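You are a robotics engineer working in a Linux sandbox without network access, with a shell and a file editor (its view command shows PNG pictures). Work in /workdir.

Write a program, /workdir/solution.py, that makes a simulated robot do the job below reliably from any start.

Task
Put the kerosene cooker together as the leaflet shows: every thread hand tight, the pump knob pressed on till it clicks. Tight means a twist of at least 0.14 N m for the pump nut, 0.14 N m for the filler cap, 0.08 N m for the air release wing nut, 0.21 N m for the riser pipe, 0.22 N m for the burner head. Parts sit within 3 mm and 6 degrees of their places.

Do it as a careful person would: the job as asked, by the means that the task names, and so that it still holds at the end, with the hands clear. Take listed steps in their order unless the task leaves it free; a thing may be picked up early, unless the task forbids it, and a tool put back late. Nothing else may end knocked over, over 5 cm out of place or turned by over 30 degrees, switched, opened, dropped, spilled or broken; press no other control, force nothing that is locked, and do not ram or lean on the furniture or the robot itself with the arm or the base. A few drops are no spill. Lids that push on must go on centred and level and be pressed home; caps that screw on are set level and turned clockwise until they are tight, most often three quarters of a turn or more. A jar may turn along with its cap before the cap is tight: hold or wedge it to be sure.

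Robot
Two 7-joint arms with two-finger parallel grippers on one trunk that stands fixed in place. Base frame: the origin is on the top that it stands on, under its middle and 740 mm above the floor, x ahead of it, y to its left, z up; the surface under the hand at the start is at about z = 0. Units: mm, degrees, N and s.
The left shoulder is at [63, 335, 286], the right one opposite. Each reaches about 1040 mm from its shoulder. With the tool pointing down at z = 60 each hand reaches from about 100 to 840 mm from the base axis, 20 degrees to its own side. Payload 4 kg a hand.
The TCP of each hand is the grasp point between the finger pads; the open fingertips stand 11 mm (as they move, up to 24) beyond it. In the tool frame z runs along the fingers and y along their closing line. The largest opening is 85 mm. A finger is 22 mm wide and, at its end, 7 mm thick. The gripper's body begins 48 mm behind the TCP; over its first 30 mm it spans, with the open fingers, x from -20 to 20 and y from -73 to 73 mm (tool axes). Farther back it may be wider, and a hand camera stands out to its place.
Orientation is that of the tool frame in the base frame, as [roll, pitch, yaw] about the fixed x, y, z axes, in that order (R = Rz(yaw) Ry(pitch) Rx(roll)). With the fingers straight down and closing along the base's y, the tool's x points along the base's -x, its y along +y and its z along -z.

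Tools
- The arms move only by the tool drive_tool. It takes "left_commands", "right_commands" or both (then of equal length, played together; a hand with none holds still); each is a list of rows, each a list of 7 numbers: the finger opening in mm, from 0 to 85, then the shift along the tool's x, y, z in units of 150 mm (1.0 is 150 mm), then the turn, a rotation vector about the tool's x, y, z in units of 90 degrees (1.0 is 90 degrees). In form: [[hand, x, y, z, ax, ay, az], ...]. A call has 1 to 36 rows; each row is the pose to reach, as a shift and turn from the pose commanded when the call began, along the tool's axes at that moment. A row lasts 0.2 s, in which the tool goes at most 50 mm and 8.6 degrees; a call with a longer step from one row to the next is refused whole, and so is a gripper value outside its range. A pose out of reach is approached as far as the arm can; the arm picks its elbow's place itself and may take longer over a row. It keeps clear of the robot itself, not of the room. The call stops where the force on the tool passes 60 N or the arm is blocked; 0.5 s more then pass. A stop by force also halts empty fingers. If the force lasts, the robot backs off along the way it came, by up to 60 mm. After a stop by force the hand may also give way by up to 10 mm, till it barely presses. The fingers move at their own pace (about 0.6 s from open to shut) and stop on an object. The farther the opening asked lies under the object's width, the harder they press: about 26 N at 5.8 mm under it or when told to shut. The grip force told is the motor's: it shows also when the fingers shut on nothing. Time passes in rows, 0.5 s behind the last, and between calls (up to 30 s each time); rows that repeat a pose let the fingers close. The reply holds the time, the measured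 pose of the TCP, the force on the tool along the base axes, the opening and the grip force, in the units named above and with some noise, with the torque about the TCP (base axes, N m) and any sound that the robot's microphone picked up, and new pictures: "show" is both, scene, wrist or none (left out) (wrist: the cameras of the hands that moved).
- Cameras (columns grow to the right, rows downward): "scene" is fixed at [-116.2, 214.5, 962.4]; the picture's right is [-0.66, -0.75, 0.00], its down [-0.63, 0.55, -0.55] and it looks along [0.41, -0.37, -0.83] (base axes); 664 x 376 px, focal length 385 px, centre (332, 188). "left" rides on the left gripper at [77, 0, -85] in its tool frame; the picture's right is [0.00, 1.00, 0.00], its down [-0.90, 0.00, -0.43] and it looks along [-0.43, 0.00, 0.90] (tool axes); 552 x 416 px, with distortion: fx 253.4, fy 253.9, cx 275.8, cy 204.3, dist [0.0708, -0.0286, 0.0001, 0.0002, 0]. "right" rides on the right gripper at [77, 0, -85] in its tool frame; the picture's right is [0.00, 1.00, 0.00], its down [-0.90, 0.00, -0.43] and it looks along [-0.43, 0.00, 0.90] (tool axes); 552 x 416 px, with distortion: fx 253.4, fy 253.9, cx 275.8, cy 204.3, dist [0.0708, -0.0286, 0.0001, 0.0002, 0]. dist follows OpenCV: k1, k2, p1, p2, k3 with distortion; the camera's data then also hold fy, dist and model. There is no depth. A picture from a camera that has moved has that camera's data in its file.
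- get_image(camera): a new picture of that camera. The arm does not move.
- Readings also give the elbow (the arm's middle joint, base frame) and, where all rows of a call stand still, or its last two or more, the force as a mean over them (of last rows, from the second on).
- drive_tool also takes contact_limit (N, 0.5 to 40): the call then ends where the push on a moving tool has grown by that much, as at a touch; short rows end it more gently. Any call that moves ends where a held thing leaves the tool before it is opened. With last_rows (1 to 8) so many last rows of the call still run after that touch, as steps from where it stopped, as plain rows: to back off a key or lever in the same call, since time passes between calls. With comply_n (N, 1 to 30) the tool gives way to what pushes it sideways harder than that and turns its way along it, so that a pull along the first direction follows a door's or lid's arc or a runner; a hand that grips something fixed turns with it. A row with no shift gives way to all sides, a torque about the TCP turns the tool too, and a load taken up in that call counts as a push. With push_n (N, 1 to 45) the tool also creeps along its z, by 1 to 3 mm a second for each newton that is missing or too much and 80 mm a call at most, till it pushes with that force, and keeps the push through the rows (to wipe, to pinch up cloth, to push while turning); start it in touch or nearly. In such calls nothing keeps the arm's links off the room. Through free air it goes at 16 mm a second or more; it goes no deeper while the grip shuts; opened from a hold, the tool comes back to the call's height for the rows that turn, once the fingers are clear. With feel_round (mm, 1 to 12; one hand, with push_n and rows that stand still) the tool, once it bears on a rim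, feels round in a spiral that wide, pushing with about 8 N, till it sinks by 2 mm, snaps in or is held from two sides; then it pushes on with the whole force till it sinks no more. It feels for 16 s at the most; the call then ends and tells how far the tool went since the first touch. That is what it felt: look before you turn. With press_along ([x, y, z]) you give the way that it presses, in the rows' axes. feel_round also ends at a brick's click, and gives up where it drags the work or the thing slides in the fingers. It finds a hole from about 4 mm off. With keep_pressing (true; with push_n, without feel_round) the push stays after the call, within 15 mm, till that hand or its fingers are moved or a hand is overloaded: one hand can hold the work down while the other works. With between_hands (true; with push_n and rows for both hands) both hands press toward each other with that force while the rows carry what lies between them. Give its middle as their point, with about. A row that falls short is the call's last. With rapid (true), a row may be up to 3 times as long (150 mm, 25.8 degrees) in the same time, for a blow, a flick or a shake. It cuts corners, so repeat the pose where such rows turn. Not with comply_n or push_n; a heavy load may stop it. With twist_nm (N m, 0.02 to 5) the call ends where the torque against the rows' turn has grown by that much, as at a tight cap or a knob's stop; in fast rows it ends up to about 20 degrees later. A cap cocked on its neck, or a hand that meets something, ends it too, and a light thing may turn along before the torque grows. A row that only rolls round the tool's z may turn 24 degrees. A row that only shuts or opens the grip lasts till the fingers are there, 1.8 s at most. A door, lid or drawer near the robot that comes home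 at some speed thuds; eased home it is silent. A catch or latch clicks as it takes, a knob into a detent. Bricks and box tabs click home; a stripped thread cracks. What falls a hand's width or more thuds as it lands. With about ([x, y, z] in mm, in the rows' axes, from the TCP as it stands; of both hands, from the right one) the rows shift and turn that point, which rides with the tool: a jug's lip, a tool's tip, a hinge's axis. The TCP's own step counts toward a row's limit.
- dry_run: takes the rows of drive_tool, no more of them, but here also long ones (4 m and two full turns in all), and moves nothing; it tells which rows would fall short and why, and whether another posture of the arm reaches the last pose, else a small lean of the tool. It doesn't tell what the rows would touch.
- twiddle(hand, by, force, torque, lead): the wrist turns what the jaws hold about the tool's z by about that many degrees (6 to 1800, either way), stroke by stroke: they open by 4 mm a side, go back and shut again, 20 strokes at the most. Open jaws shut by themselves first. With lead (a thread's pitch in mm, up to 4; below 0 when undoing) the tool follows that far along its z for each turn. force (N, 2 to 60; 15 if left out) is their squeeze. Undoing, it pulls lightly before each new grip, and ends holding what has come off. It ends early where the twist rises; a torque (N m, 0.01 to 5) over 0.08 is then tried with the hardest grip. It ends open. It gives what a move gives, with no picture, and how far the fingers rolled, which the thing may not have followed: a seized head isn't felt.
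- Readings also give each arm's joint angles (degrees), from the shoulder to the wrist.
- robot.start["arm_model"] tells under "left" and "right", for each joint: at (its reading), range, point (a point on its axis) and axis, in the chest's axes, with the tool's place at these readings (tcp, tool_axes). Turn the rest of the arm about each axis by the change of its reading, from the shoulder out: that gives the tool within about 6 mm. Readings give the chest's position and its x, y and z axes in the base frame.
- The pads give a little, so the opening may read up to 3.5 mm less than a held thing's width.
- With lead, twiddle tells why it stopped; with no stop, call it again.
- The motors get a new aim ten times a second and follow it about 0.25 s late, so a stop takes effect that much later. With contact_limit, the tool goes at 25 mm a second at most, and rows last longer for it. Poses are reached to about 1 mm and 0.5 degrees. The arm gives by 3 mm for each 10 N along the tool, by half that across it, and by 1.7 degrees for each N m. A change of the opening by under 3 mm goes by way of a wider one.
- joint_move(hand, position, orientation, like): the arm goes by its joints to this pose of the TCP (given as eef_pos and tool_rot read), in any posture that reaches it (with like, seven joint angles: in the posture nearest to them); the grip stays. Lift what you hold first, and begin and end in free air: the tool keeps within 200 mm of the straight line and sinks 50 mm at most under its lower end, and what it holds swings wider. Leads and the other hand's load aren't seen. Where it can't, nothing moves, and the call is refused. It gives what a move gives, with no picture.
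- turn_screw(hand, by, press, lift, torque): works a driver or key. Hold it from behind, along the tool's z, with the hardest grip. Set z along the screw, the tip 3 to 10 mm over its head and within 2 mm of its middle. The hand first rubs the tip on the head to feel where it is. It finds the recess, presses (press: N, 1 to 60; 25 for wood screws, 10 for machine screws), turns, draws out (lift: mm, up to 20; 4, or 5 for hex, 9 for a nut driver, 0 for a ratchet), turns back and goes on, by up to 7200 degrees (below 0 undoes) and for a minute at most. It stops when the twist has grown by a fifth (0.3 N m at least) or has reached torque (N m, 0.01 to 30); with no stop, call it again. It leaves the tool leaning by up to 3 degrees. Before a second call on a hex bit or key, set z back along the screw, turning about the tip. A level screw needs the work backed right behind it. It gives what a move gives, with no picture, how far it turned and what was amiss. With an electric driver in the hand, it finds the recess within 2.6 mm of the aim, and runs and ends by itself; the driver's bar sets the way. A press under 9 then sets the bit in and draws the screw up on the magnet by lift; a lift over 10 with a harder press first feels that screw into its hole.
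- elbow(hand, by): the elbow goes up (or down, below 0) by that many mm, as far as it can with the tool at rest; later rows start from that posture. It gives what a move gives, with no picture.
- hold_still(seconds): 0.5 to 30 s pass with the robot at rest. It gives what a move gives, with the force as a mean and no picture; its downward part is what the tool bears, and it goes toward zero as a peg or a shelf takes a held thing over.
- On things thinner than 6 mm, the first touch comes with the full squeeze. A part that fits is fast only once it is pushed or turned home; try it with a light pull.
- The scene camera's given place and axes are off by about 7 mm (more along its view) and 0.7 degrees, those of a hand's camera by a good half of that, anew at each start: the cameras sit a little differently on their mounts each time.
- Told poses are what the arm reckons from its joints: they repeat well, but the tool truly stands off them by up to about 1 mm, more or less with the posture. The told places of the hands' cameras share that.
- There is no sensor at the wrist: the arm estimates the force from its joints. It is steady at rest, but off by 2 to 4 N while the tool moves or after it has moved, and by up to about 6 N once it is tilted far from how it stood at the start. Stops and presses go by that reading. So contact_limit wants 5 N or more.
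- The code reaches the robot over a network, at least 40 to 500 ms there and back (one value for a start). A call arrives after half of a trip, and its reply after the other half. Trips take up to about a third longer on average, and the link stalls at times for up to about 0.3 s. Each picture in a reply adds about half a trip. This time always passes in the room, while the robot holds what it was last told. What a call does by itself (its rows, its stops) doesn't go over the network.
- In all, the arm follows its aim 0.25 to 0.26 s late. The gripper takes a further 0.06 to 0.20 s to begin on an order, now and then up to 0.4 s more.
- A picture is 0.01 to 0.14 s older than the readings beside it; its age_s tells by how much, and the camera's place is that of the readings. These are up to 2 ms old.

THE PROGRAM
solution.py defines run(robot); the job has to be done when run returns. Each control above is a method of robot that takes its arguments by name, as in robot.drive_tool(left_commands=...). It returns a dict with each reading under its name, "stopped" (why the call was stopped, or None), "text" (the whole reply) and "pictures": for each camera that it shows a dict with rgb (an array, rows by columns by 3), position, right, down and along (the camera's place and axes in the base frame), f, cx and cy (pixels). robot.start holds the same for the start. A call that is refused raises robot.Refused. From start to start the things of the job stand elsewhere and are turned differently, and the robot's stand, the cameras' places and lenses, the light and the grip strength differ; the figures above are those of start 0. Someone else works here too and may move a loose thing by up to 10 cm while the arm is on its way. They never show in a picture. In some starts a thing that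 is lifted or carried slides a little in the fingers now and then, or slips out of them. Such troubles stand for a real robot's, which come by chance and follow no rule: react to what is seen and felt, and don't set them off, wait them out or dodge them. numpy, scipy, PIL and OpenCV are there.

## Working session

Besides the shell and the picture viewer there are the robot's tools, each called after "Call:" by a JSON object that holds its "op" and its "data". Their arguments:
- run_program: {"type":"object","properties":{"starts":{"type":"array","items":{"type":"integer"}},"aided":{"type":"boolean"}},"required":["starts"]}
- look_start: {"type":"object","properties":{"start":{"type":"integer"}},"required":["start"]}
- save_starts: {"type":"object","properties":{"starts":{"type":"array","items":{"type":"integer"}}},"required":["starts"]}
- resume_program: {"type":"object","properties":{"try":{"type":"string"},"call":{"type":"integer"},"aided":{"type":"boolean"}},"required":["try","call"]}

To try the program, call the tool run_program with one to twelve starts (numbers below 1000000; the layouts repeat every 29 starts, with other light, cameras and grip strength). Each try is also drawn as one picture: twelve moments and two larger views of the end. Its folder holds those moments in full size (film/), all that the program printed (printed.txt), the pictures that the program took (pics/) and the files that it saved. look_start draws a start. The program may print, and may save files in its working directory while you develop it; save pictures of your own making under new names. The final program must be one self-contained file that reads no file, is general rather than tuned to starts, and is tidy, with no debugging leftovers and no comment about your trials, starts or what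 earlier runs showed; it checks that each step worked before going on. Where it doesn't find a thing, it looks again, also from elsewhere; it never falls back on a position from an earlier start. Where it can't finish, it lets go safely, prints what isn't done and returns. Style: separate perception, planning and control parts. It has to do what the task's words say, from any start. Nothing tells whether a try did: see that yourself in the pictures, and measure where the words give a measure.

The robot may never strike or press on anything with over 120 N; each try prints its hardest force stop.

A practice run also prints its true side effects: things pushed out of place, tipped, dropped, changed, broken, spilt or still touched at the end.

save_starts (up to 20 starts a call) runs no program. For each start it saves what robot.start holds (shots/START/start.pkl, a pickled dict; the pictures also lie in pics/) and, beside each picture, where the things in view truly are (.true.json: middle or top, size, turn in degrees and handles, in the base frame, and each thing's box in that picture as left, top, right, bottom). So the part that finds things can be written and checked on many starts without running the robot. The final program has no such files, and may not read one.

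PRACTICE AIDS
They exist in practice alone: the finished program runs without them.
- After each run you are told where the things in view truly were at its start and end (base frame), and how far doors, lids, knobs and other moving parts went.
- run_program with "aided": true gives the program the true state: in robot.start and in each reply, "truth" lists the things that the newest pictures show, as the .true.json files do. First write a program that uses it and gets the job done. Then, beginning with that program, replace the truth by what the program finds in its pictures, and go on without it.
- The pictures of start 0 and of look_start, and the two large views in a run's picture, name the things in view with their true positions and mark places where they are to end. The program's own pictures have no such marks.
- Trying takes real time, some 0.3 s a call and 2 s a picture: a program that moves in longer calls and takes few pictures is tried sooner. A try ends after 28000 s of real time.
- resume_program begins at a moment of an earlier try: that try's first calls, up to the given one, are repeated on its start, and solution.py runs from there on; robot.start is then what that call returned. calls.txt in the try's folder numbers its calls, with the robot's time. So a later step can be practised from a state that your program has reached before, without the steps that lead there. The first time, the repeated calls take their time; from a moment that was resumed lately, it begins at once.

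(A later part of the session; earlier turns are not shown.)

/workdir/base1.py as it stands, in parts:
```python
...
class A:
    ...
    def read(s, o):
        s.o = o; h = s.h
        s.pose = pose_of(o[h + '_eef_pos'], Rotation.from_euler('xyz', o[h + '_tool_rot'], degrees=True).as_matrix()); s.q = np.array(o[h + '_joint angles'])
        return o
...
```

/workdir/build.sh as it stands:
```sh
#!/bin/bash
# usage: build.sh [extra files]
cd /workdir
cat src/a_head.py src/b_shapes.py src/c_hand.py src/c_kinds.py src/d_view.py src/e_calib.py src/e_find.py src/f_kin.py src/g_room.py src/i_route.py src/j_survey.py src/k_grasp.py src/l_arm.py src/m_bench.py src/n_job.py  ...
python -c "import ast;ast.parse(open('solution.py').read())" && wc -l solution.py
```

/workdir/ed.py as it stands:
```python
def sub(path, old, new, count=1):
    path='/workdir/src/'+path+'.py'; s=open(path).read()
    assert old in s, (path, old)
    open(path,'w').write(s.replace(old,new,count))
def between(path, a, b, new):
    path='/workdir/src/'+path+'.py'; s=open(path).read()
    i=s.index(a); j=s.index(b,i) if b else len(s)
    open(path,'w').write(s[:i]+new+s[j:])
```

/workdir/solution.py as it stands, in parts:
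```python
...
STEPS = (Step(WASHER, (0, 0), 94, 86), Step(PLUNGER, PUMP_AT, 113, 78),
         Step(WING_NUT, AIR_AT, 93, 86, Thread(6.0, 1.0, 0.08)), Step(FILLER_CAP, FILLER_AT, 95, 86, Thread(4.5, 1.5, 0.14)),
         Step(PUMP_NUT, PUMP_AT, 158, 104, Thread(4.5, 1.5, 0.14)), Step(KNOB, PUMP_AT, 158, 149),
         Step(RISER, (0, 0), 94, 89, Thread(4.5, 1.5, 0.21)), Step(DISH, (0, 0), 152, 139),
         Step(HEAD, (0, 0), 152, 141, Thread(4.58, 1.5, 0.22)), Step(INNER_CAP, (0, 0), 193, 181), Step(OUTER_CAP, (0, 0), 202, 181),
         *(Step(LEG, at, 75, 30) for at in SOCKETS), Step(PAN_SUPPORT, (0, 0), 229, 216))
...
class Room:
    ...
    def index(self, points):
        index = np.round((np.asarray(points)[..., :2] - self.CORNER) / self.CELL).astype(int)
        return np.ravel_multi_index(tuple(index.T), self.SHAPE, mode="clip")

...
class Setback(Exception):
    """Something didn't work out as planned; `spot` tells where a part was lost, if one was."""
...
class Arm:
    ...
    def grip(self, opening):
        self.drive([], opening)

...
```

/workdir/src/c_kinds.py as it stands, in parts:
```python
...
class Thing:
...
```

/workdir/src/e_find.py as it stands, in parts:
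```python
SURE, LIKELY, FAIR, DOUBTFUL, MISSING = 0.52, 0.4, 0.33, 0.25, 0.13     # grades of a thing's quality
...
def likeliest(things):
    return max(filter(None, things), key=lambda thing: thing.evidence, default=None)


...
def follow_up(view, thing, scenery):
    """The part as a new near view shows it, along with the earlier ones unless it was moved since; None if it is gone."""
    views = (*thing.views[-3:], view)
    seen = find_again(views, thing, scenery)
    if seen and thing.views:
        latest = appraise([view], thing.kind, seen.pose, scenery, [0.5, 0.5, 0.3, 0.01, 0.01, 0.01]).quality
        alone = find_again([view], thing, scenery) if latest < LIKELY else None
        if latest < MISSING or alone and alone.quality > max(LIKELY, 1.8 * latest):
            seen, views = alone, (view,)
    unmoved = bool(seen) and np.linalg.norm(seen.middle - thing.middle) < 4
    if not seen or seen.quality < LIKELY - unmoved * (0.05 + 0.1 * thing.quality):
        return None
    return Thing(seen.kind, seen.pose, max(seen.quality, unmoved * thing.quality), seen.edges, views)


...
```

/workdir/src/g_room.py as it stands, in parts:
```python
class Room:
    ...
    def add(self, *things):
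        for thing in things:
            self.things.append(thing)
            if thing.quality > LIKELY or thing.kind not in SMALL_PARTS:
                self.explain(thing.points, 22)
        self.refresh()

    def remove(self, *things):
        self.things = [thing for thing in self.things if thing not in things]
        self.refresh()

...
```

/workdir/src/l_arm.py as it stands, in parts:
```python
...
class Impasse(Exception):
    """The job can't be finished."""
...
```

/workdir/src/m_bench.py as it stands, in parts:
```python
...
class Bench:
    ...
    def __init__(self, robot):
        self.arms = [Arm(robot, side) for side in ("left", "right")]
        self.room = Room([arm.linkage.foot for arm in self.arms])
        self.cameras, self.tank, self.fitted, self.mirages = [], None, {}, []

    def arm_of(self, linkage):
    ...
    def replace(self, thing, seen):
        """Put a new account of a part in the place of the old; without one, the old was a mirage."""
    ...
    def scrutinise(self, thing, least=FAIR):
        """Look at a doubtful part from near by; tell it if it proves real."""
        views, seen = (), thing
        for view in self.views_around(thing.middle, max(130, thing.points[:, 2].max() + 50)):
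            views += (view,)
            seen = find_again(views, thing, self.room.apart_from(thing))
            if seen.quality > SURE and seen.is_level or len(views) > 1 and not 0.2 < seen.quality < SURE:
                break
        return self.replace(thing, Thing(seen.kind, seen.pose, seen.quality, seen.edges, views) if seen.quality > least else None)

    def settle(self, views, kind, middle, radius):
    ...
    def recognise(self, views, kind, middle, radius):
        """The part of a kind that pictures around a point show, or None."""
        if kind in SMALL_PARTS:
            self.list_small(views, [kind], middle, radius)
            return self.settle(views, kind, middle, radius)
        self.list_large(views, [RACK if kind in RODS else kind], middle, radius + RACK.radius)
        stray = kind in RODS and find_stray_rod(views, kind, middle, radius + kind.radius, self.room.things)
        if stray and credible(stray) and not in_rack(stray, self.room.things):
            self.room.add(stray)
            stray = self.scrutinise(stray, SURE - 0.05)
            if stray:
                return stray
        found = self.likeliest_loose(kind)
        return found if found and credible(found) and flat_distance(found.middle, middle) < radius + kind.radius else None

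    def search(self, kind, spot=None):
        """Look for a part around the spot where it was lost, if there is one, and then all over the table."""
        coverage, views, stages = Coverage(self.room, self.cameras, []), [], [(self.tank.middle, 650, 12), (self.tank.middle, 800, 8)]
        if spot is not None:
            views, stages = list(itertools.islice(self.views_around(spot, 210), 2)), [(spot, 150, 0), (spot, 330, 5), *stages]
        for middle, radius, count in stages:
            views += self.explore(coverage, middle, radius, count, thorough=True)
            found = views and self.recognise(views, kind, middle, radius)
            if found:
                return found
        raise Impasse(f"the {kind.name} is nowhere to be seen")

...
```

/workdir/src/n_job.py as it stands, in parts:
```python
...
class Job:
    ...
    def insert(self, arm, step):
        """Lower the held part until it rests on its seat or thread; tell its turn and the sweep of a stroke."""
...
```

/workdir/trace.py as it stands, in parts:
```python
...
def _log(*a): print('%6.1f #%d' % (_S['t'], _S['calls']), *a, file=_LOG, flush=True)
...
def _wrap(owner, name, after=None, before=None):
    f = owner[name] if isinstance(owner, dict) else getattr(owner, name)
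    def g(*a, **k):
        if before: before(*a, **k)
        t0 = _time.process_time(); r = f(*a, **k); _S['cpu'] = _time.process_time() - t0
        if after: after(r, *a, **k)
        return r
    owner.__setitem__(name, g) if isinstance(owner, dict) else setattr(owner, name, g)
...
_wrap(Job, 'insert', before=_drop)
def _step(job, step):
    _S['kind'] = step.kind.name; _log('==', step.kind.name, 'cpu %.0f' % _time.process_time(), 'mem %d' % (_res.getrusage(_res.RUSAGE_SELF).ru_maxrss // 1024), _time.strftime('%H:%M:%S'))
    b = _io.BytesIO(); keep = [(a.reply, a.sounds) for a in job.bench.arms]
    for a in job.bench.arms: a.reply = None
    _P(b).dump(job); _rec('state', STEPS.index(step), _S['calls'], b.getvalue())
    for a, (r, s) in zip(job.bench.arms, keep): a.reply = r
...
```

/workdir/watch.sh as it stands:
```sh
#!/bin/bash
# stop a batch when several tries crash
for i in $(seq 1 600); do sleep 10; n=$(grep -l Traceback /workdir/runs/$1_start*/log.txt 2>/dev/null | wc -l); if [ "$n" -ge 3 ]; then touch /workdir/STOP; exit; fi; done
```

View /workdir/t1.png

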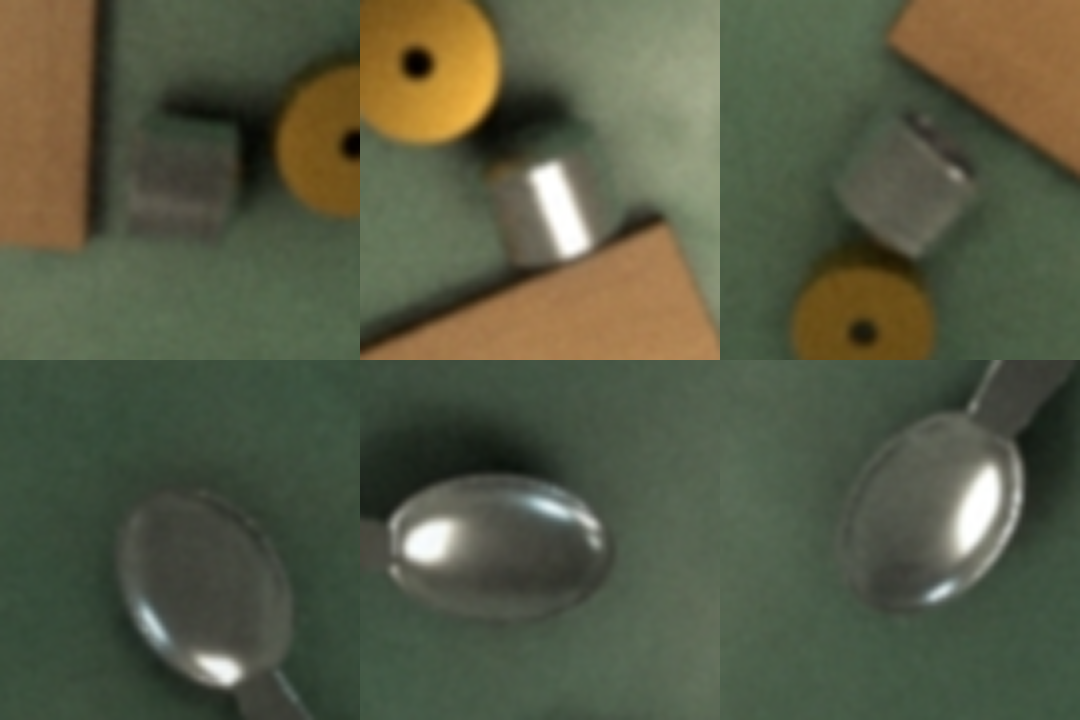

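```bash
cd /workdir; grep -H "scrutiny urner cap" runs/01[89]_start*/log.txt runs/02[012]_start*/log.txt | cut -c6-190; cat c5.py; python - <<'EOF'
import pickle,glob
for f in sorted(glob.glob('/workdir/c1_*.pkl'))[:1]: print(f)
EOF
cat c1.py
```

```text
020_start10/log.txt: 829.6 #335   scrutiny urner cap q0.62 n214 [ 160.  -344.1   15. ] t89.4 -> urner cap q0.62 n214 [ 160.  -344.1   15. ] t89.4 0 [([160.0, -343.0, 14.0], 90)]
020_start10/log.txt: 901.9 #348   scrutiny urner cap q0.33 n152 [ 161. -341.   13.] t89.4 -> urner cap q0.33 n152 [ 161. -341.   13.] t89.4 0 [([160.0, -343.0, 14.0], 90)]
020_start10/log.txt: 971.9 #360   scrutiny urner cap q0.31 n195 [ 162.  -346.3   13.8] t93.9 -> None None [([160.0, -343.0, 14.0], 90)]
020_start10/log.txt:1118.5 #397   scrutiny urner cap q0.35 n188 [453.3 103.5  13.3] t92.8 -> None None [([160.0, -343.0, 14.0], 90)]
020_start10/log.txt:1148.3 #403   scrutiny urner cap q0.27 n98 [448.3 146.3  13.5] t89.0 -> urner cap q0.33 n286 [453.3 143.6  13.1] t91.7 3 [([160.0, -343.0, 14.0], 90)]
020_start10/log.txt:1206.8 #418   scrutiny urner cap q0.28 n102 [455.8 265.4  13.2] t87.6 -> None None [([160.0, -343.0, 14.0], 90)]
020_start10/log.txt:1403.8 #460   scrutiny urner cap q0.30 n163 [ 159.6 -343.1   13.6] t90.2 -> None None [([160.0, -343.0, 14.0], 90)]
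020_start10/log.txt:1569.2 #506   scrutiny urner cap q0.61 n208 [ 197.2 -693.8   29.4] t86.4 -> urner cap q0.65 n312 [ 197.5 -694.4   29. ] t87.8 2 [([198.0, -694.0, 29.0], 90)]
020_start16/log.txt: 278.6 #67   scrutiny urner cap q0.70 n216 [ 303.9 -521.8   17.9] t11.6 -> urner cap q0.70 n221 [ 303.  -521.5   19.6] t11.5 2 [([303.0, -522.0, 19.0], 12)]
020_start16/log.txt: 278.6 #67   scrutiny urner cap q0.51 n156 [ 159.6 -291.6   16.2] t25.6 -> urner cap q0.51 n156 [ 159.6 -291.6   16.2] t25.6 0 [([160.0, -293.0, 16.0], 27)]
020_start17/log.txt: 286.0 #72   scrutiny urner cap q0.38 n302 [ 195.1 -152.    14.3] t87.6 -> urner cap q0.40 n315 [ 194.1 -152.4   14. ] t83.3 3 [([196.0, -153.0, 13.0], 90)]
020_start2/log.txt: 295.0 #83   scrutiny urner cap q0.48 n170 [ 274.4 -450.1   18.5] t0.0 -> urner cap q0.75 n74 [ 273.5 -450.3   18.5] t0.0 1 [([274.0, -450.0, 19.0], 0)]
020_start2/log.txt: 326.0 #91   scrutiny urner cap q0.44 n375 [ 149.5 -429.2   14.5] t180.0 -> urner cap q0.76 n188 [ 150.3 -428.1   19.4] t12.6 2 [([150.0, -428.0, 18.0], 12)]
020_start25/log.txt: 210.8 #69   scrutiny urner cap q0.48 n131 [ 431.1 -775.5   18.5] t0.0 -> urner cap q0.54 n71 [ 431.2 -775.    18.5] t0.0 1 [([430.0, -775.0, 19.0], 0)]
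020_start7/log.txt: 249.3 #70   scrutiny urner cap q0.44 n181 [447.9 245.3  13.2] t93.3 -> urner cap q0.39 n303 [453.2 243.   14.1] t86.4 3 [([106.0, -575.0, 13.0], 90)]
020_start7/log.txt:1095.8 #409   scrutiny urner cap q0.34 n139 [456.2 367.1  13. ] t89.0 -> None None [([106.0, -575.0, 13.0], 90)]
020_start7/log.txt:1115.5 #417   scrutiny urner cap q0.32 n42 [313.7 374.1  13.5] t93.0 -> None None [([106.0, -575.0, 13.0], 90)]
020_start7/log.txt:1144.8 #429   scrutiny urner cap q0.29 n142 [453.6 241.4  13.2] t88.6 -> urner cap q0.41 n300 [453.4 243.4  13.7] t88.0 3 [([106.0, -575.0, 13.0], 90)]
020_start7/log.txt:1280.7 #480   scrutiny urner cap q0.29 n237 [446.1 192.4  13.7] t87.1 -> None None [([106.0, -575.0, 13.0], 90)]
020_start7/log.txt:1306.2 #484   scrutiny urner cap q0.27 n189 [700.5 387.6  13.9] t79.8 -> None None [([106.0, -575.0, 13.0], 90)]
020_start7/log.txt:1342.6 #497   scrutiny urner cap q0.25 n245 [453.2 244.2  13.3] t81.0 -> urner cap q0.39 n300 [453.  243.1  13.9] t87.4 3 [([106.0, -575.0, 13.0], 90)]
020_start7/log.txt:1470.8 #528   scrutiny urner cap q0.31 n72 [270.5 559.6  13.2] t90.0 -> None None [([106.0, -575.0, 13.0], 90)]
020_start7/log.txt:1626.2 #569   scrutiny urner cap q0.28 n222 [ 541.4 -438.6   13.2] t84.3 -> None None [([106.0, -575.0, 13.0], 90)]
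020_start7/log.txt:1756.6 #599   scrutiny urner cap q0.38 n188 [ 105.5 -575.3   13.2] t86.9 -> urner cap q0.43 n302 [ 105.  -575.1   13.5] t85.2 3 [([106.0, -575.0, 13.0], 90)]
020_start7/log.txt:1860.6 #635   scrutiny urner cap q0.50 n138 [ 109.3 -554.9   13.2] t94.1 -> urner cap q0.41 n292 [ 108.2 -554.3   13.5] t90.5 3 [([108.0, -554.0, 14.0], 90)]
022_start32/log.txt: 267.0 #65   scrutiny urner cap q0.35 n161 [ 279.7 -580.6   13.8] t88.9 -> urner cap q0.45 n245 [ 276.7 -581.6   13.6] t87.9 3 
022_start36/log.txt: 297.6 #71   scrutiny urner cap q0.54 n178 [ 104.9 -575.6   13.8] t86.2 -> urner cap q0.54 n203 [ 105.4 -575.2   13. ] t86.8 2 
022_start42/log.txt: 278.4 #68   scrutiny urner cap q0.52 n248 [ 455.4 -108.1   14.6] t0.0 -> urner cap q0.70 n103 [ 455.4 -110.4   14.6] t0.0 1 
022_start48/log.txt: 270.4 #72   scrutiny urner cap q0.50 n170 [ 548.3 -221.8   10.5] t0.0 -> urner cap q0.48 n191 [ 549.1 -222.5   10.6] t0.0 3 
022_start51/log.txt: 358.1 #79   scrutiny urner cap q0.27 n142 [ 200.5 -648.    18.5] t0.0 -> urner cap q0.46 n211 [ 199.1 -647.1   18.9] t0.5 3 
022_start56/log.txt: 279.9 #77   scrutiny urner cap q0.30 n173 [ 477.8 -529.3   13.6] t87.3 -> None None 
022_start56/log.txt:1260.2 #459   scrutiny urner cap q0.26 n139 [502.6 350.4  13.5] t87.3 -> None None 
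exec(open('rp.py').read())
import sys,glob
def survey_views(R):
    k=min(R.states,key=lambda k:R.states[k][2]); job=R.job(k); b=job.bench
    first=min([l for n,l,a in R.calls if n=='find_again'] or [30])
    return job,[R.view(n,b.arms[R.raw[n][2]=='right'].lens.mount.tolist(),b.arms[R.raw[n][2]=='right'].lens.table.tolist()) for n in range(first)]
if __name__=='__main__' and len(sys.argv)>1:
  for run in sys.argv[1:]:
    R=Rec(run); job,views=survey_views(R); b=job.bench; room=b.room
    T=truths(views); room.remove(*b.loose(INNER_CAP))
    f=find_small(views,Chart(views,b.tank.middle,630),[INNER_CAP],room.things,room.open_ground(),[])
    print(run,[verdict(t,T) for t in f],flush=True)
/workdir/c1_018_start14.pkl
exec(open('rp.py').read())
import sys,glob,os
LOG=[]; _ap=appraise
def samples(view,kind,pose):
    (points, normals), eye, body = [values[::2] for values in kind.skin], carry(inverse(pose), view.eye), [(kind.solids, np.eye(4))]
    sight = unit(eye - points); facing = (sight * normals).sum(1, keepdims=True)
    vis=(facing[:, 0] > 0.2)& ~hidden(points + 0.3 * normals, eye, body); up=((2 * facing * normals - sight) @ pose[2, :3])[vis]
    rim, outward = contour(view, kind.solids, pose, spacing=2)[:2]
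    halo = rim + (2 + 2 * np.linalg.norm(eye) / view.focal[0]) * outward
    halo = halo[~hidden(halo + 40 * unit(halo - eye), eye, body)]
    f=lambda c:(lambda px:np.c_[sample(view.colour,px),sample(view.rgb,px).min(1),view.shows(px)])(view.project(carry(pose,c)))
    return f(points[vis]),up,facing[vis,0],f(halo),np.linalg.norm(eye)
def appraise(views,kind,pose,scenery,slack,**o):
    t=_ap(views,kind,pose,scenery,slack,**o)
    if kind is INNER_CAP and t.edges>20:
        sh=np.mean([sheen_match(v,kind,t.pose,t.pose[None])[0] for v in views]); col=0.3+1.3*sh
        LOG.append((t,t.quality/col if abs(col)>1e-3 else 0,[samples(v,kind,t.pose) for v in views]))
    return t
def dump(run,tag,T,rows):
    tr=[x for x in T if x['name']==INNER_CAP.name]
    for t,edge,s in LOG:
        if edge<0.25: continue
        d=np.linalg.norm(t.middle-tr[0]['centre']) if tr else 999; dt=abs(tilt_of(t.pose)-tr[0]['tilt']) if tr else 0
        rows.append(dict(run=run,tag=tag,d=d,dt=dt,q=t.quality,edge=edge,n=t.edges,tilt=tilt_of(t.pose),mid=t.middle,axis=t.pose[:3,2],s=s))
    LOG.clear()
for run in sys.argv[1:]:
    R=Rec(run); rows=[]
    k=min(R.states,key=lambda k:R.states[k][2]); job=R.job(k); b=job.bench; room=b.room
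    first=min([l for n,l,a in R.calls if n=='find_again'] or [30])
    views=[R.view(n,b.arms[R.raw[n][2]=='right'].lens.mount.tolist(),b.arms[R.raw[n][2]=='right'].lens.table.tolist()) for n in range(first)]
    T=truths(views); room.remove(*b.loose(INNER_CAP)); tr=[t for t in T if t['name']==INNER_CAP.name]; og=room.open_ground()
    find_small(views,Chart(views,b.tank.middle,700),[INNER_CAP],room.things,lambda s:og(s) and all(flat_distance(s,t['centre'])>40 for t in tr),[])
    if tr:
        for lv in (0,1): identify(views,INNER_CAP,np.array(tr[0]['centre']),room.things,lv)
    dump(run,'far',T,rows)
    for no in sorted(set(R.nos('find_again'))):
        try: vs,thing,sc=R.args('find_again',no)
        except Exception as e: continue
        if thing.kind is INNER_CAP and isinstance(vs,(list,tuple)):
            find_again(vs,thing,sc); dump(run,f'near{no}',vs[-1].truth or [],rows)
    pickle.dump(rows,open(f'c1_{run}.pkl','wb')); print(run,len(rows),flush=True)
```

```bash
cd /workdir; cat > /tmp/e4.py <<'EOF'
import sys; sys.path.insert(0,'/workdir')
from ed import *
sub('e_find','''    if not seen or seen.quality < LIKELY - unmoved * (0.05 + 0.1 * thing.quality):
        return None
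''','''    least = min(LIKELY - 0.05 - 0.1 * thing.quality, 0.8 * thing.quality if thing.views else 1) if unmoved else LIKELY
    if not seen or seen.quality < least:
        return None
''')
sub('m_bench','''        self.cameras, self.tank, self.fitted, self.mirages = [], None, {}, []
''','''        self.cameras, self.tank = [], None
        self.fitted = {}    # the parts on the cooker, each with its pose on the tank
        self.mirages = []   # accounts of parts that a near look didn't bear out
        self.doubts = []    # accounts that it neither bore out nor refuted
''')
sub('m_bench','''        return self.replace(thing, Thing(seen.kind, seen.pose, seen.quality, seen.edges, views) if seen.quality > least else None)
''','''        seen = Thing(seen.kind, seen.pose, seen.quality, seen.edges, views)
        self.doubts += [seen] * (least - 0.07 < seen.quality <= least)
        return self.replace(thing, seen if seen.quality > least else None)
''')
sub('m_bench','''                return found
        raise Impasse(f"the {kind.name} is nowhere to be seen")
''','''                return found
        found = likeliest(thing for thing in self.doubts if thing.kind is kind)
        if not found:
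            raise Impasse(f"the {kind.name} is nowhere to be seen")
        self.doubts.remove(found)
        self.room.add(found)
        return found
''')
sub('m_bench','''and then all over the table."""''','''and then all over the table.

        Only where all that shows nothing does a doubtful sighting count."""''')
EOF
python /tmp/e4.py; sed -n '/def search/,/def confirm/p' src/m_bench.py; cat src/a_head.py src/b_shapes.py src/e_calib.py
```

```text
    def search(self, kind, spot=None):
        """Look for a part around the spot where it was lost, if there is one, and then all over the table.

        Only where all that shows nothing does a doubtful sighting count."""
        coverage, views, stages = Coverage(self.room, self.cameras, []), [], [(self.tank.middle, 650, 12), (self.tank.middle, 800, 8)]
        if spot is not None:
            views, stages = list(itertools.islice(self.views_around(spot, 210), 2)), [(spot, 150, 0), (spot, 330, 5), *stages]
        for middle, radius, count in stages:
            views += self.explore(coverage, middle, radius, count, thorough=True)
            found = views and self.recognise(views, kind, middle, radius)
            if found:
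                return found
        found = likeliest(thing for thing in self.doubts if thing.kind is kind)
        if not found:
            raise Impasse(f"the {kind.name} is nowhere to be seen")
        self.doubts.remove(found)
        self.room.add(found)
        return found

    def confirm(self, arm, thing):
"""Assemble the kerosene cooker of the leaflet with a two-armed robot."""
import copy
import itertools
import math
from dataclasses import dataclass, field
from functools import cached_property, lru_cache

import cv2
import numpy as np
from scipy import ndimage
from scipy.spatial import ConvexHull, cKDTree
from scipy.spatial.distance import cdist
from scipy.spatial.transform import Rotation

# =============================================================================
# Geometry (mm and degrees; a pose is a 4 x 4 matrix)
# =============================================================================

X, Y, Z = np.eye(3)


def unit(v):
    v = np.asarray(v, float)
    return v / np.maximum(np.linalg.norm(v, axis=-1, keepdims=True), 1e-9)


def pose_of(position=(0, 0, 0), axes=np.eye(3)):
    pose = np.eye(4)
    pose[:3, :3], pose[:3, 3] = axes, position
    return pose


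def shift(x=0.0, y=0.0, z=0.0):
    return pose_of((x, y, z))


def turn(axis, degrees=1.0):
    return pose_of(axes=Rotation.from_rotvec(np.multiply(axis, math.radians(degrees))).as_matrix())


def inverse(pose):
    return pose_of(-pose[:3, :3].T @ pose[:3, 3], pose[:3, :3].T)


def carry(pose, points):
    return np.asarray(points, float) @ pose[:3, :3].T + pose[:3, 3]


def spread(poses, points):
    """The points as each of the poses carries them."""
    return points @ poses[:, :3, :3].transpose(0, 2, 1) + poses[:, None, :3, 3]


def nudge(six):
    """The pose for a shift and a rotation vector."""
    return shift(*six[:3]) @ turn(six[3:])


def rotation_vector(pose):
    return Rotation.from_matrix(pose[:3, :3]).as_rotvec(degrees=True)


def unwrapped(vectors):
    """Rotation vectors, each lengthened by whole turns so that it continues the one before."""
    chain = [np.zeros(3)]
    for vector in vectors:
        chain.append(min((vector + 360 * k * unit(vector) for k in (0, -1, 1)), key=lambda v: np.linalg.norm(v - chain[-1])))
    return np.array(chain[1:])


def angle_between(a, b):
    return math.degrees(math.acos(np.clip(unit(a) @ unit(b), -1, 1)))


def tilt_of(pose):
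    return angle_between(pose[:3, 2], Z)


def heading(v):
    return math.degrees(math.atan2(v[1], v[0]))


def bearing(degrees):
    return np.array([math.cos(math.radians(degrees)), math.sin(math.radians(degrees)), 0.0])


def wrapped(degrees, period=360.0):
    return (degrees + period / 2) % period - period / 2


def flat_distance(a, b):
    return math.hypot(a[0] - b[0], a[1] - b[1])


def pose_gap(a, b, reach):
    """How far apart two poses are, counting a turn by how far it moves points at some distance from their origin."""
    return np.linalg.norm((a - b)[:3, 3]) + reach * math.radians(np.linalg.norm(rotation_vector(inverse(a) @ b)))


def lattice(*axes):
    return np.stack(np.meshgrid(*axes, indexing="ij"), -1).reshape(-1, len(axes))


def span(reach, step):
    return np.arange(-int(reach / step), int(reach / step) + 1) * float(step)


def shifted(pose, offsets):
    poses = np.tile(pose, (len(offsets), 1, 1))
    poses[:, :3, 3] += offsets
    return poses


def beads(corners, spacing=25):
    """Points strung along a chain of straight lines."""
    return np.concatenate([np.linspace(a, b, 2 + int(np.linalg.norm(np.subtract(b, a)) / spacing))
                           for a, b in itertools.pairwise(corners)])


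class Lathe:
    """A solid of revolution about an upright axis; its outline (radius, height) runs anticlockwise."""

    def __init__(self, outline, at=(0, 0)):
        self.at = np.array([*at, 0.0])
        self.a = np.array(outline, float)
        self.b = np.roll(self.a, -1, axis=0)
        self.normal = unit((self.b - self.a)[:, ::-1] * [1, -1])
        self.faces = np.flatnonzero(self.a[:, 0] + self.b[:, 0] > 0)

    def _points(self, radius, angle, height):
        return np.stack(np.broadcast_arrays(radius * np.cos(angle), radius * np.sin(angle), height), -1)

    def edges(self, eye, spacing):
        """Points, tangents and outward directions of the creases and outlines that may show from the eye."""
        eye = eye - self.at
        away, facing = max(math.hypot(eye[0], eye[1]), 1e-6), math.atan2(eye[1], eye[0])
        found = []
        for k in self.faces:
            (r, z), n, before = self.a[k], self.normal[k], self.normal[k - 1]
            if r > 0:
                count = max(8, int(2 * math.pi * r / spacing))
                angle = np.arange(count) * 2 * math.pi / count
                sight = np.c_[away * np.cos(angle - facing) - r, np.full(count, eye[2] - z)]
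                front, front_before = sight @ n > 0, sight @ before > 0
                angle = angle[front | front_before if n @ before < 0.87 else front != front_before]
                out = unit(n + before)
                found.append((self._points(r, angle, z), self._points(1, angle + math.pi / 2, 0),
                              self._points(out[0], angle, out[1])))
            if n[0] > 0.05:
                cosine = (n[0] * r - n[1] * (eye[2] - z)) / (n[0] * away)
                if abs(cosine) < 1:
                    run = self.b[k] - self.a[k]
                    count = max(1, round(math.hypot(*run) / spacing))
                    along = np.tile(self.a[k] + np.outer((np.arange(count) + 0.5) / count, run), (2, 1))
                    angle = facing + np.repeat([-1, 1], count) * math.acos(cosine)
                    found.append((self._points(along[:, 0], angle, along[:, 1]),
                                  self._points(run[0], angle, run[1]), self._points(n[0], angle, n[1])))
        points, tangents, outward = map(np.concatenate, zip(*found))
        return points + self.at, unit(tangents), outward

    def skin(self, spacing):
        """Points spread evenly over the surface, with their normals."""
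        found = []
        for k in self.faces:
            run = self.b[k] - self.a[k]
            rings = max(1, round(math.hypot(*run) / spacing))
            for r, z in self.a[k] + np.outer((np.arange(rings) + 0.5) / rings, run):
                count = max(3, int(2 * math.pi * r / spacing))
                angle = np.arange(count) * 2 * math.pi / count
                found.append((self._points(r, angle, z), self._points(self.normal[k, 0], angle, self.normal[k, 1])))
        points, normals = map(np.concatenate, zip(*found))
        return points + self.at, normals

    def hides(self, points, eye):
        """Which of the points lie behind this solid."""
        p, d = points - self.at, eye - points
        qa, qb, qc = [v[:, None] for v in ((d[:, :2] ** 2).sum(1), (p[:, :2] * d[:, :2]).sum(1), (p[:, :2] ** 2).sum(1))]
        (r0, z0), (r1, z1) = self.a[self.faces].T, self.b[self.faces].T
        pz, dz, flat = p[:, 2:], d[:, 2:], z0 == z1
        with np.errstate(all="ignore"):
            t = (z0[flat] - pz) / dz
            radius = np.sqrt(qa * t * t + 2 * qb * t + qc)
            hit = ((t > 0) & (t < 1) & ((radius - r0[flat]) * (radius - r1[flat]) <= 0)).any(1)
            r0, z0, r1, z1 = r0[~flat], z0[~flat], r1[~flat], z1[~flat]
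            slope = (r1 - r0) / (z1 - z0)
            u, v = r0 + slope * (pz - z0), slope * dz
            a, b, c = qa - v * v, qb - u * v, qc - u * u
            root = np.sqrt(b * b - a * c)
            for t in ((-b - root) / a, (-b + root) / a):
                z = pz + t * dz
                hit |= ((t > 0) & (t < 1) & ((z - z0) * (z - z1) <= 0)).any(1)
        return hit


class Plate:
    """A convex outline (x, z), anticlockwise, drawn out along y from `near` to `far` and then placed."""

    def __init__(self, outline, near, far, place=np.eye(4)):
        outline = np.array(outline, float)
        n = len(outline)
        self.corners = carry(place, [(x, y, z) for y in (near, far) for x, z in outline])
        side = unit((np.roll(outline, -1, axis=0) - outline)[:, ::-1] * [1, -1])
        self.normals = np.array([(x, 0, z) for x, z in side] + [-Y, Y]) @ place[:3, :3].T
        self.offsets = (self.normals @ self.corners.T).max(1)
        self.lines = [line for k in range(n) for line in (
            (k, (k + 1) % n, k, n), (n + k, n + (k + 1) % n, k, n + 1), (k, n + k, k, (k - 1) % n))]

    def edges(self, eye, spacing):
        front = self.normals @ eye > self.offsets
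        found = []
        for i, j, f, g in self.lines:
            if front[f] != front[g] or front[f] and self.normals[f] @ self.normals[g] < 0.6:
                run = self.corners[j] - self.corners[i]
                count = max(1, round(np.linalg.norm(run) / spacing))
                found.append((self.corners[i] + np.outer((np.arange(count) + 0.5) / count, run),
                              np.tile(unit(run), (count, 1)), np.tile(unit(self.normals[f] + self.normals[g]), (count, 1))))
        return tuple(map(np.concatenate, zip(*found))) if found else (np.zeros((0, 3)),) * 3

    def skin(self, spacing):
        found = []
        for normal, offset in zip(self.normals, self.offsets):
            corners = self.corners[self.corners @ normal > offset - 1e-6]
            u = unit(corners[1] - corners[0])
            basis = np.array([u, np.cross(normal, u)])
            low, high = (corners @ basis.T).min(0), (corners @ basis.T).max(0)
            counts = np.maximum(1, np.round((high - low) / spacing)).astype(int)
            cells = (np.array(list(np.ndindex(*counts))) + 0.5) / counts
            points = (low + cells * (high - low)) @ basis + offset * normal
            points = points[(points @ self.normals.T < self.offsets + 1e-6).all(1)]
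            found.append((points, np.tile(normal, (len(points), 1))))
        return tuple(map(np.concatenate, zip(*found)))

    def distance(self, points):
        """How far outside the plate each point lies at the least; below zero inside."""
        return (points @ self.normals.T - self.offsets).max(1)

    def hides(self, points, eye):
        rate = (eye - points) @ self.normals.T
        t = (self.offsets - points @ self.normals.T) / np.where(np.abs(rate) < 1e-9, 1e-9, rate)
        enter = np.where(rate <= -1e-9, t, 0).max(1)
        return np.maximum(enter, 0) < np.minimum(np.where(rate > -1e-9, t, 1).min(1), 1)


def rectangle(x0, x1, z0, z1):
    return [(x0, z0), (x1, z0), (x1, z1), (x0, z1)]


def post(outline, at=(0, 0)):
    """A solid of revolution that is closed on its axis."""
    return Lathe([(0, outline[0][1]), *outline, (0, outline[-1][1])], at)


def skin_of(solids, spacing):
    return tuple(map(np.concatenate, zip(*(solid.skin(spacing) for solid in solids))))


def hidden(points, eye, bodies):
    """Which points lie behind any of the bodies, each given as (solids, pose)."""
    behind = np.zeros(len(points), bool)
    for solids, pose in bodies:
        back = inverse(pose)
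        local, local_eye = carry(back, points), carry(back, eye)
        for solid in solids:
            behind[~behind] = solid.hides(local[~behind], local_eye)
    return behind


def remounted(view, change, pose):
    """Where a body would have to be for the view to show it as a camera moved by `change` does."""
    return view.pose @ inverse(change) @ inverse(view.pose) @ pose


def calibrate_on_pads(views):
    """Correct the mount of a hand's camera from pictures of its own finger pads."""
    lens, offsets = views[0].lens, lattice(*[span(14, 1.5)] * 3)
    match = sum(edge_match(view, pads(view.width), view.tool, shifted(view.tool, -offsets @ view.tool[:3, :3].T), (), 6)[0]
                for view in views)
    lens.mount = shift(*offsets[np.argmax(match)]) @ lens.mount
    fit = fit_edges(lambda v: [(view, pads(view.width), remounted(view, nudge(v), view.tool), ()) for view in views],
                    np.zeros(6), [2, 2, 2, 0.3, 0.3, 0.3], (3, 2, 1.5, 1, 0.8, 0.8))
    lens.mount = lens.mount @ nudge(fit.values)


def calibrate_on_tank(views, tank, scenery):
    """Correct the mount of a hand's camera from views all around the tank; tell the tank's pose."""
    def moved(values):
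        return tank @ shift(*values[:2]) @ turn(Z, values[2])

    fit = fit_edges(lambda v: [(view, TANK.solids, remounted(view, nudge(v[3:]), moved(v)), blockers(view, TANK, tank, scenery)) for view in views],
                    np.zeros(9), [3, 3, 2, 1.5, 1.5, 1.5, 0.5, 0.5, 0.5], (5, 4, 3, 2, 1.5, 1, 0.8, 0.8))
    views[0].lens.mount = views[0].lens.mount @ nudge(fit.values[3:])
    return moved(fit.values)
```

```bash
cd /workdir; python - <<'EOF'
s=open('trace.py').read()
s=s.replace("def _step(job, step):","""def _lose(r, s, *a):
    k = str(STEPS.index(s.step)); n = _CFG.get('lose', {}).get(k)
    if n is not None and s.turned > n:
        del _CFG['lose'][k]; _log('  FORCED LOSS'); s.arm.load = None; s.arm.grip(s.opening); raise Setback('forced loss', s.frame[:3, 3])
_wrap(Screwing, 'take_hold', _lose)
def _step(job, step):""")
open('trace.py','w').write(s)
EOF
cat > devcfg.json <<'EOF'
{"all":{"time":2600,"setbacks":12},
"63":{"lose":{"2":900,"6":400}},
"68":{"lose":{"2":2100,"8":500}},
"64":{"drop":{"11":[0.4,300,25]}},
"69":{"drop":{"13":[0.3,330,20]}},
"65":{"steps":[11,12,13,14,15],"drop":{"11":[0.3,300,25],"13":[0.4,330,30]}},
"42":{"steps":[11,12,13,14,15],"drop":{"12":[0.2,300,25],"14":[0.5,330,30]}}}
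EOF
./build.sh trace.py; mkdir -p old/src_023; cp src/* old/src_023/; python -m pyflakes solution.py 2>/dev/null | head; rm -f STOP; nohup ./watch.sh 023 >/dev/null 2>&1 &
```

```text
2640 solution.py
```

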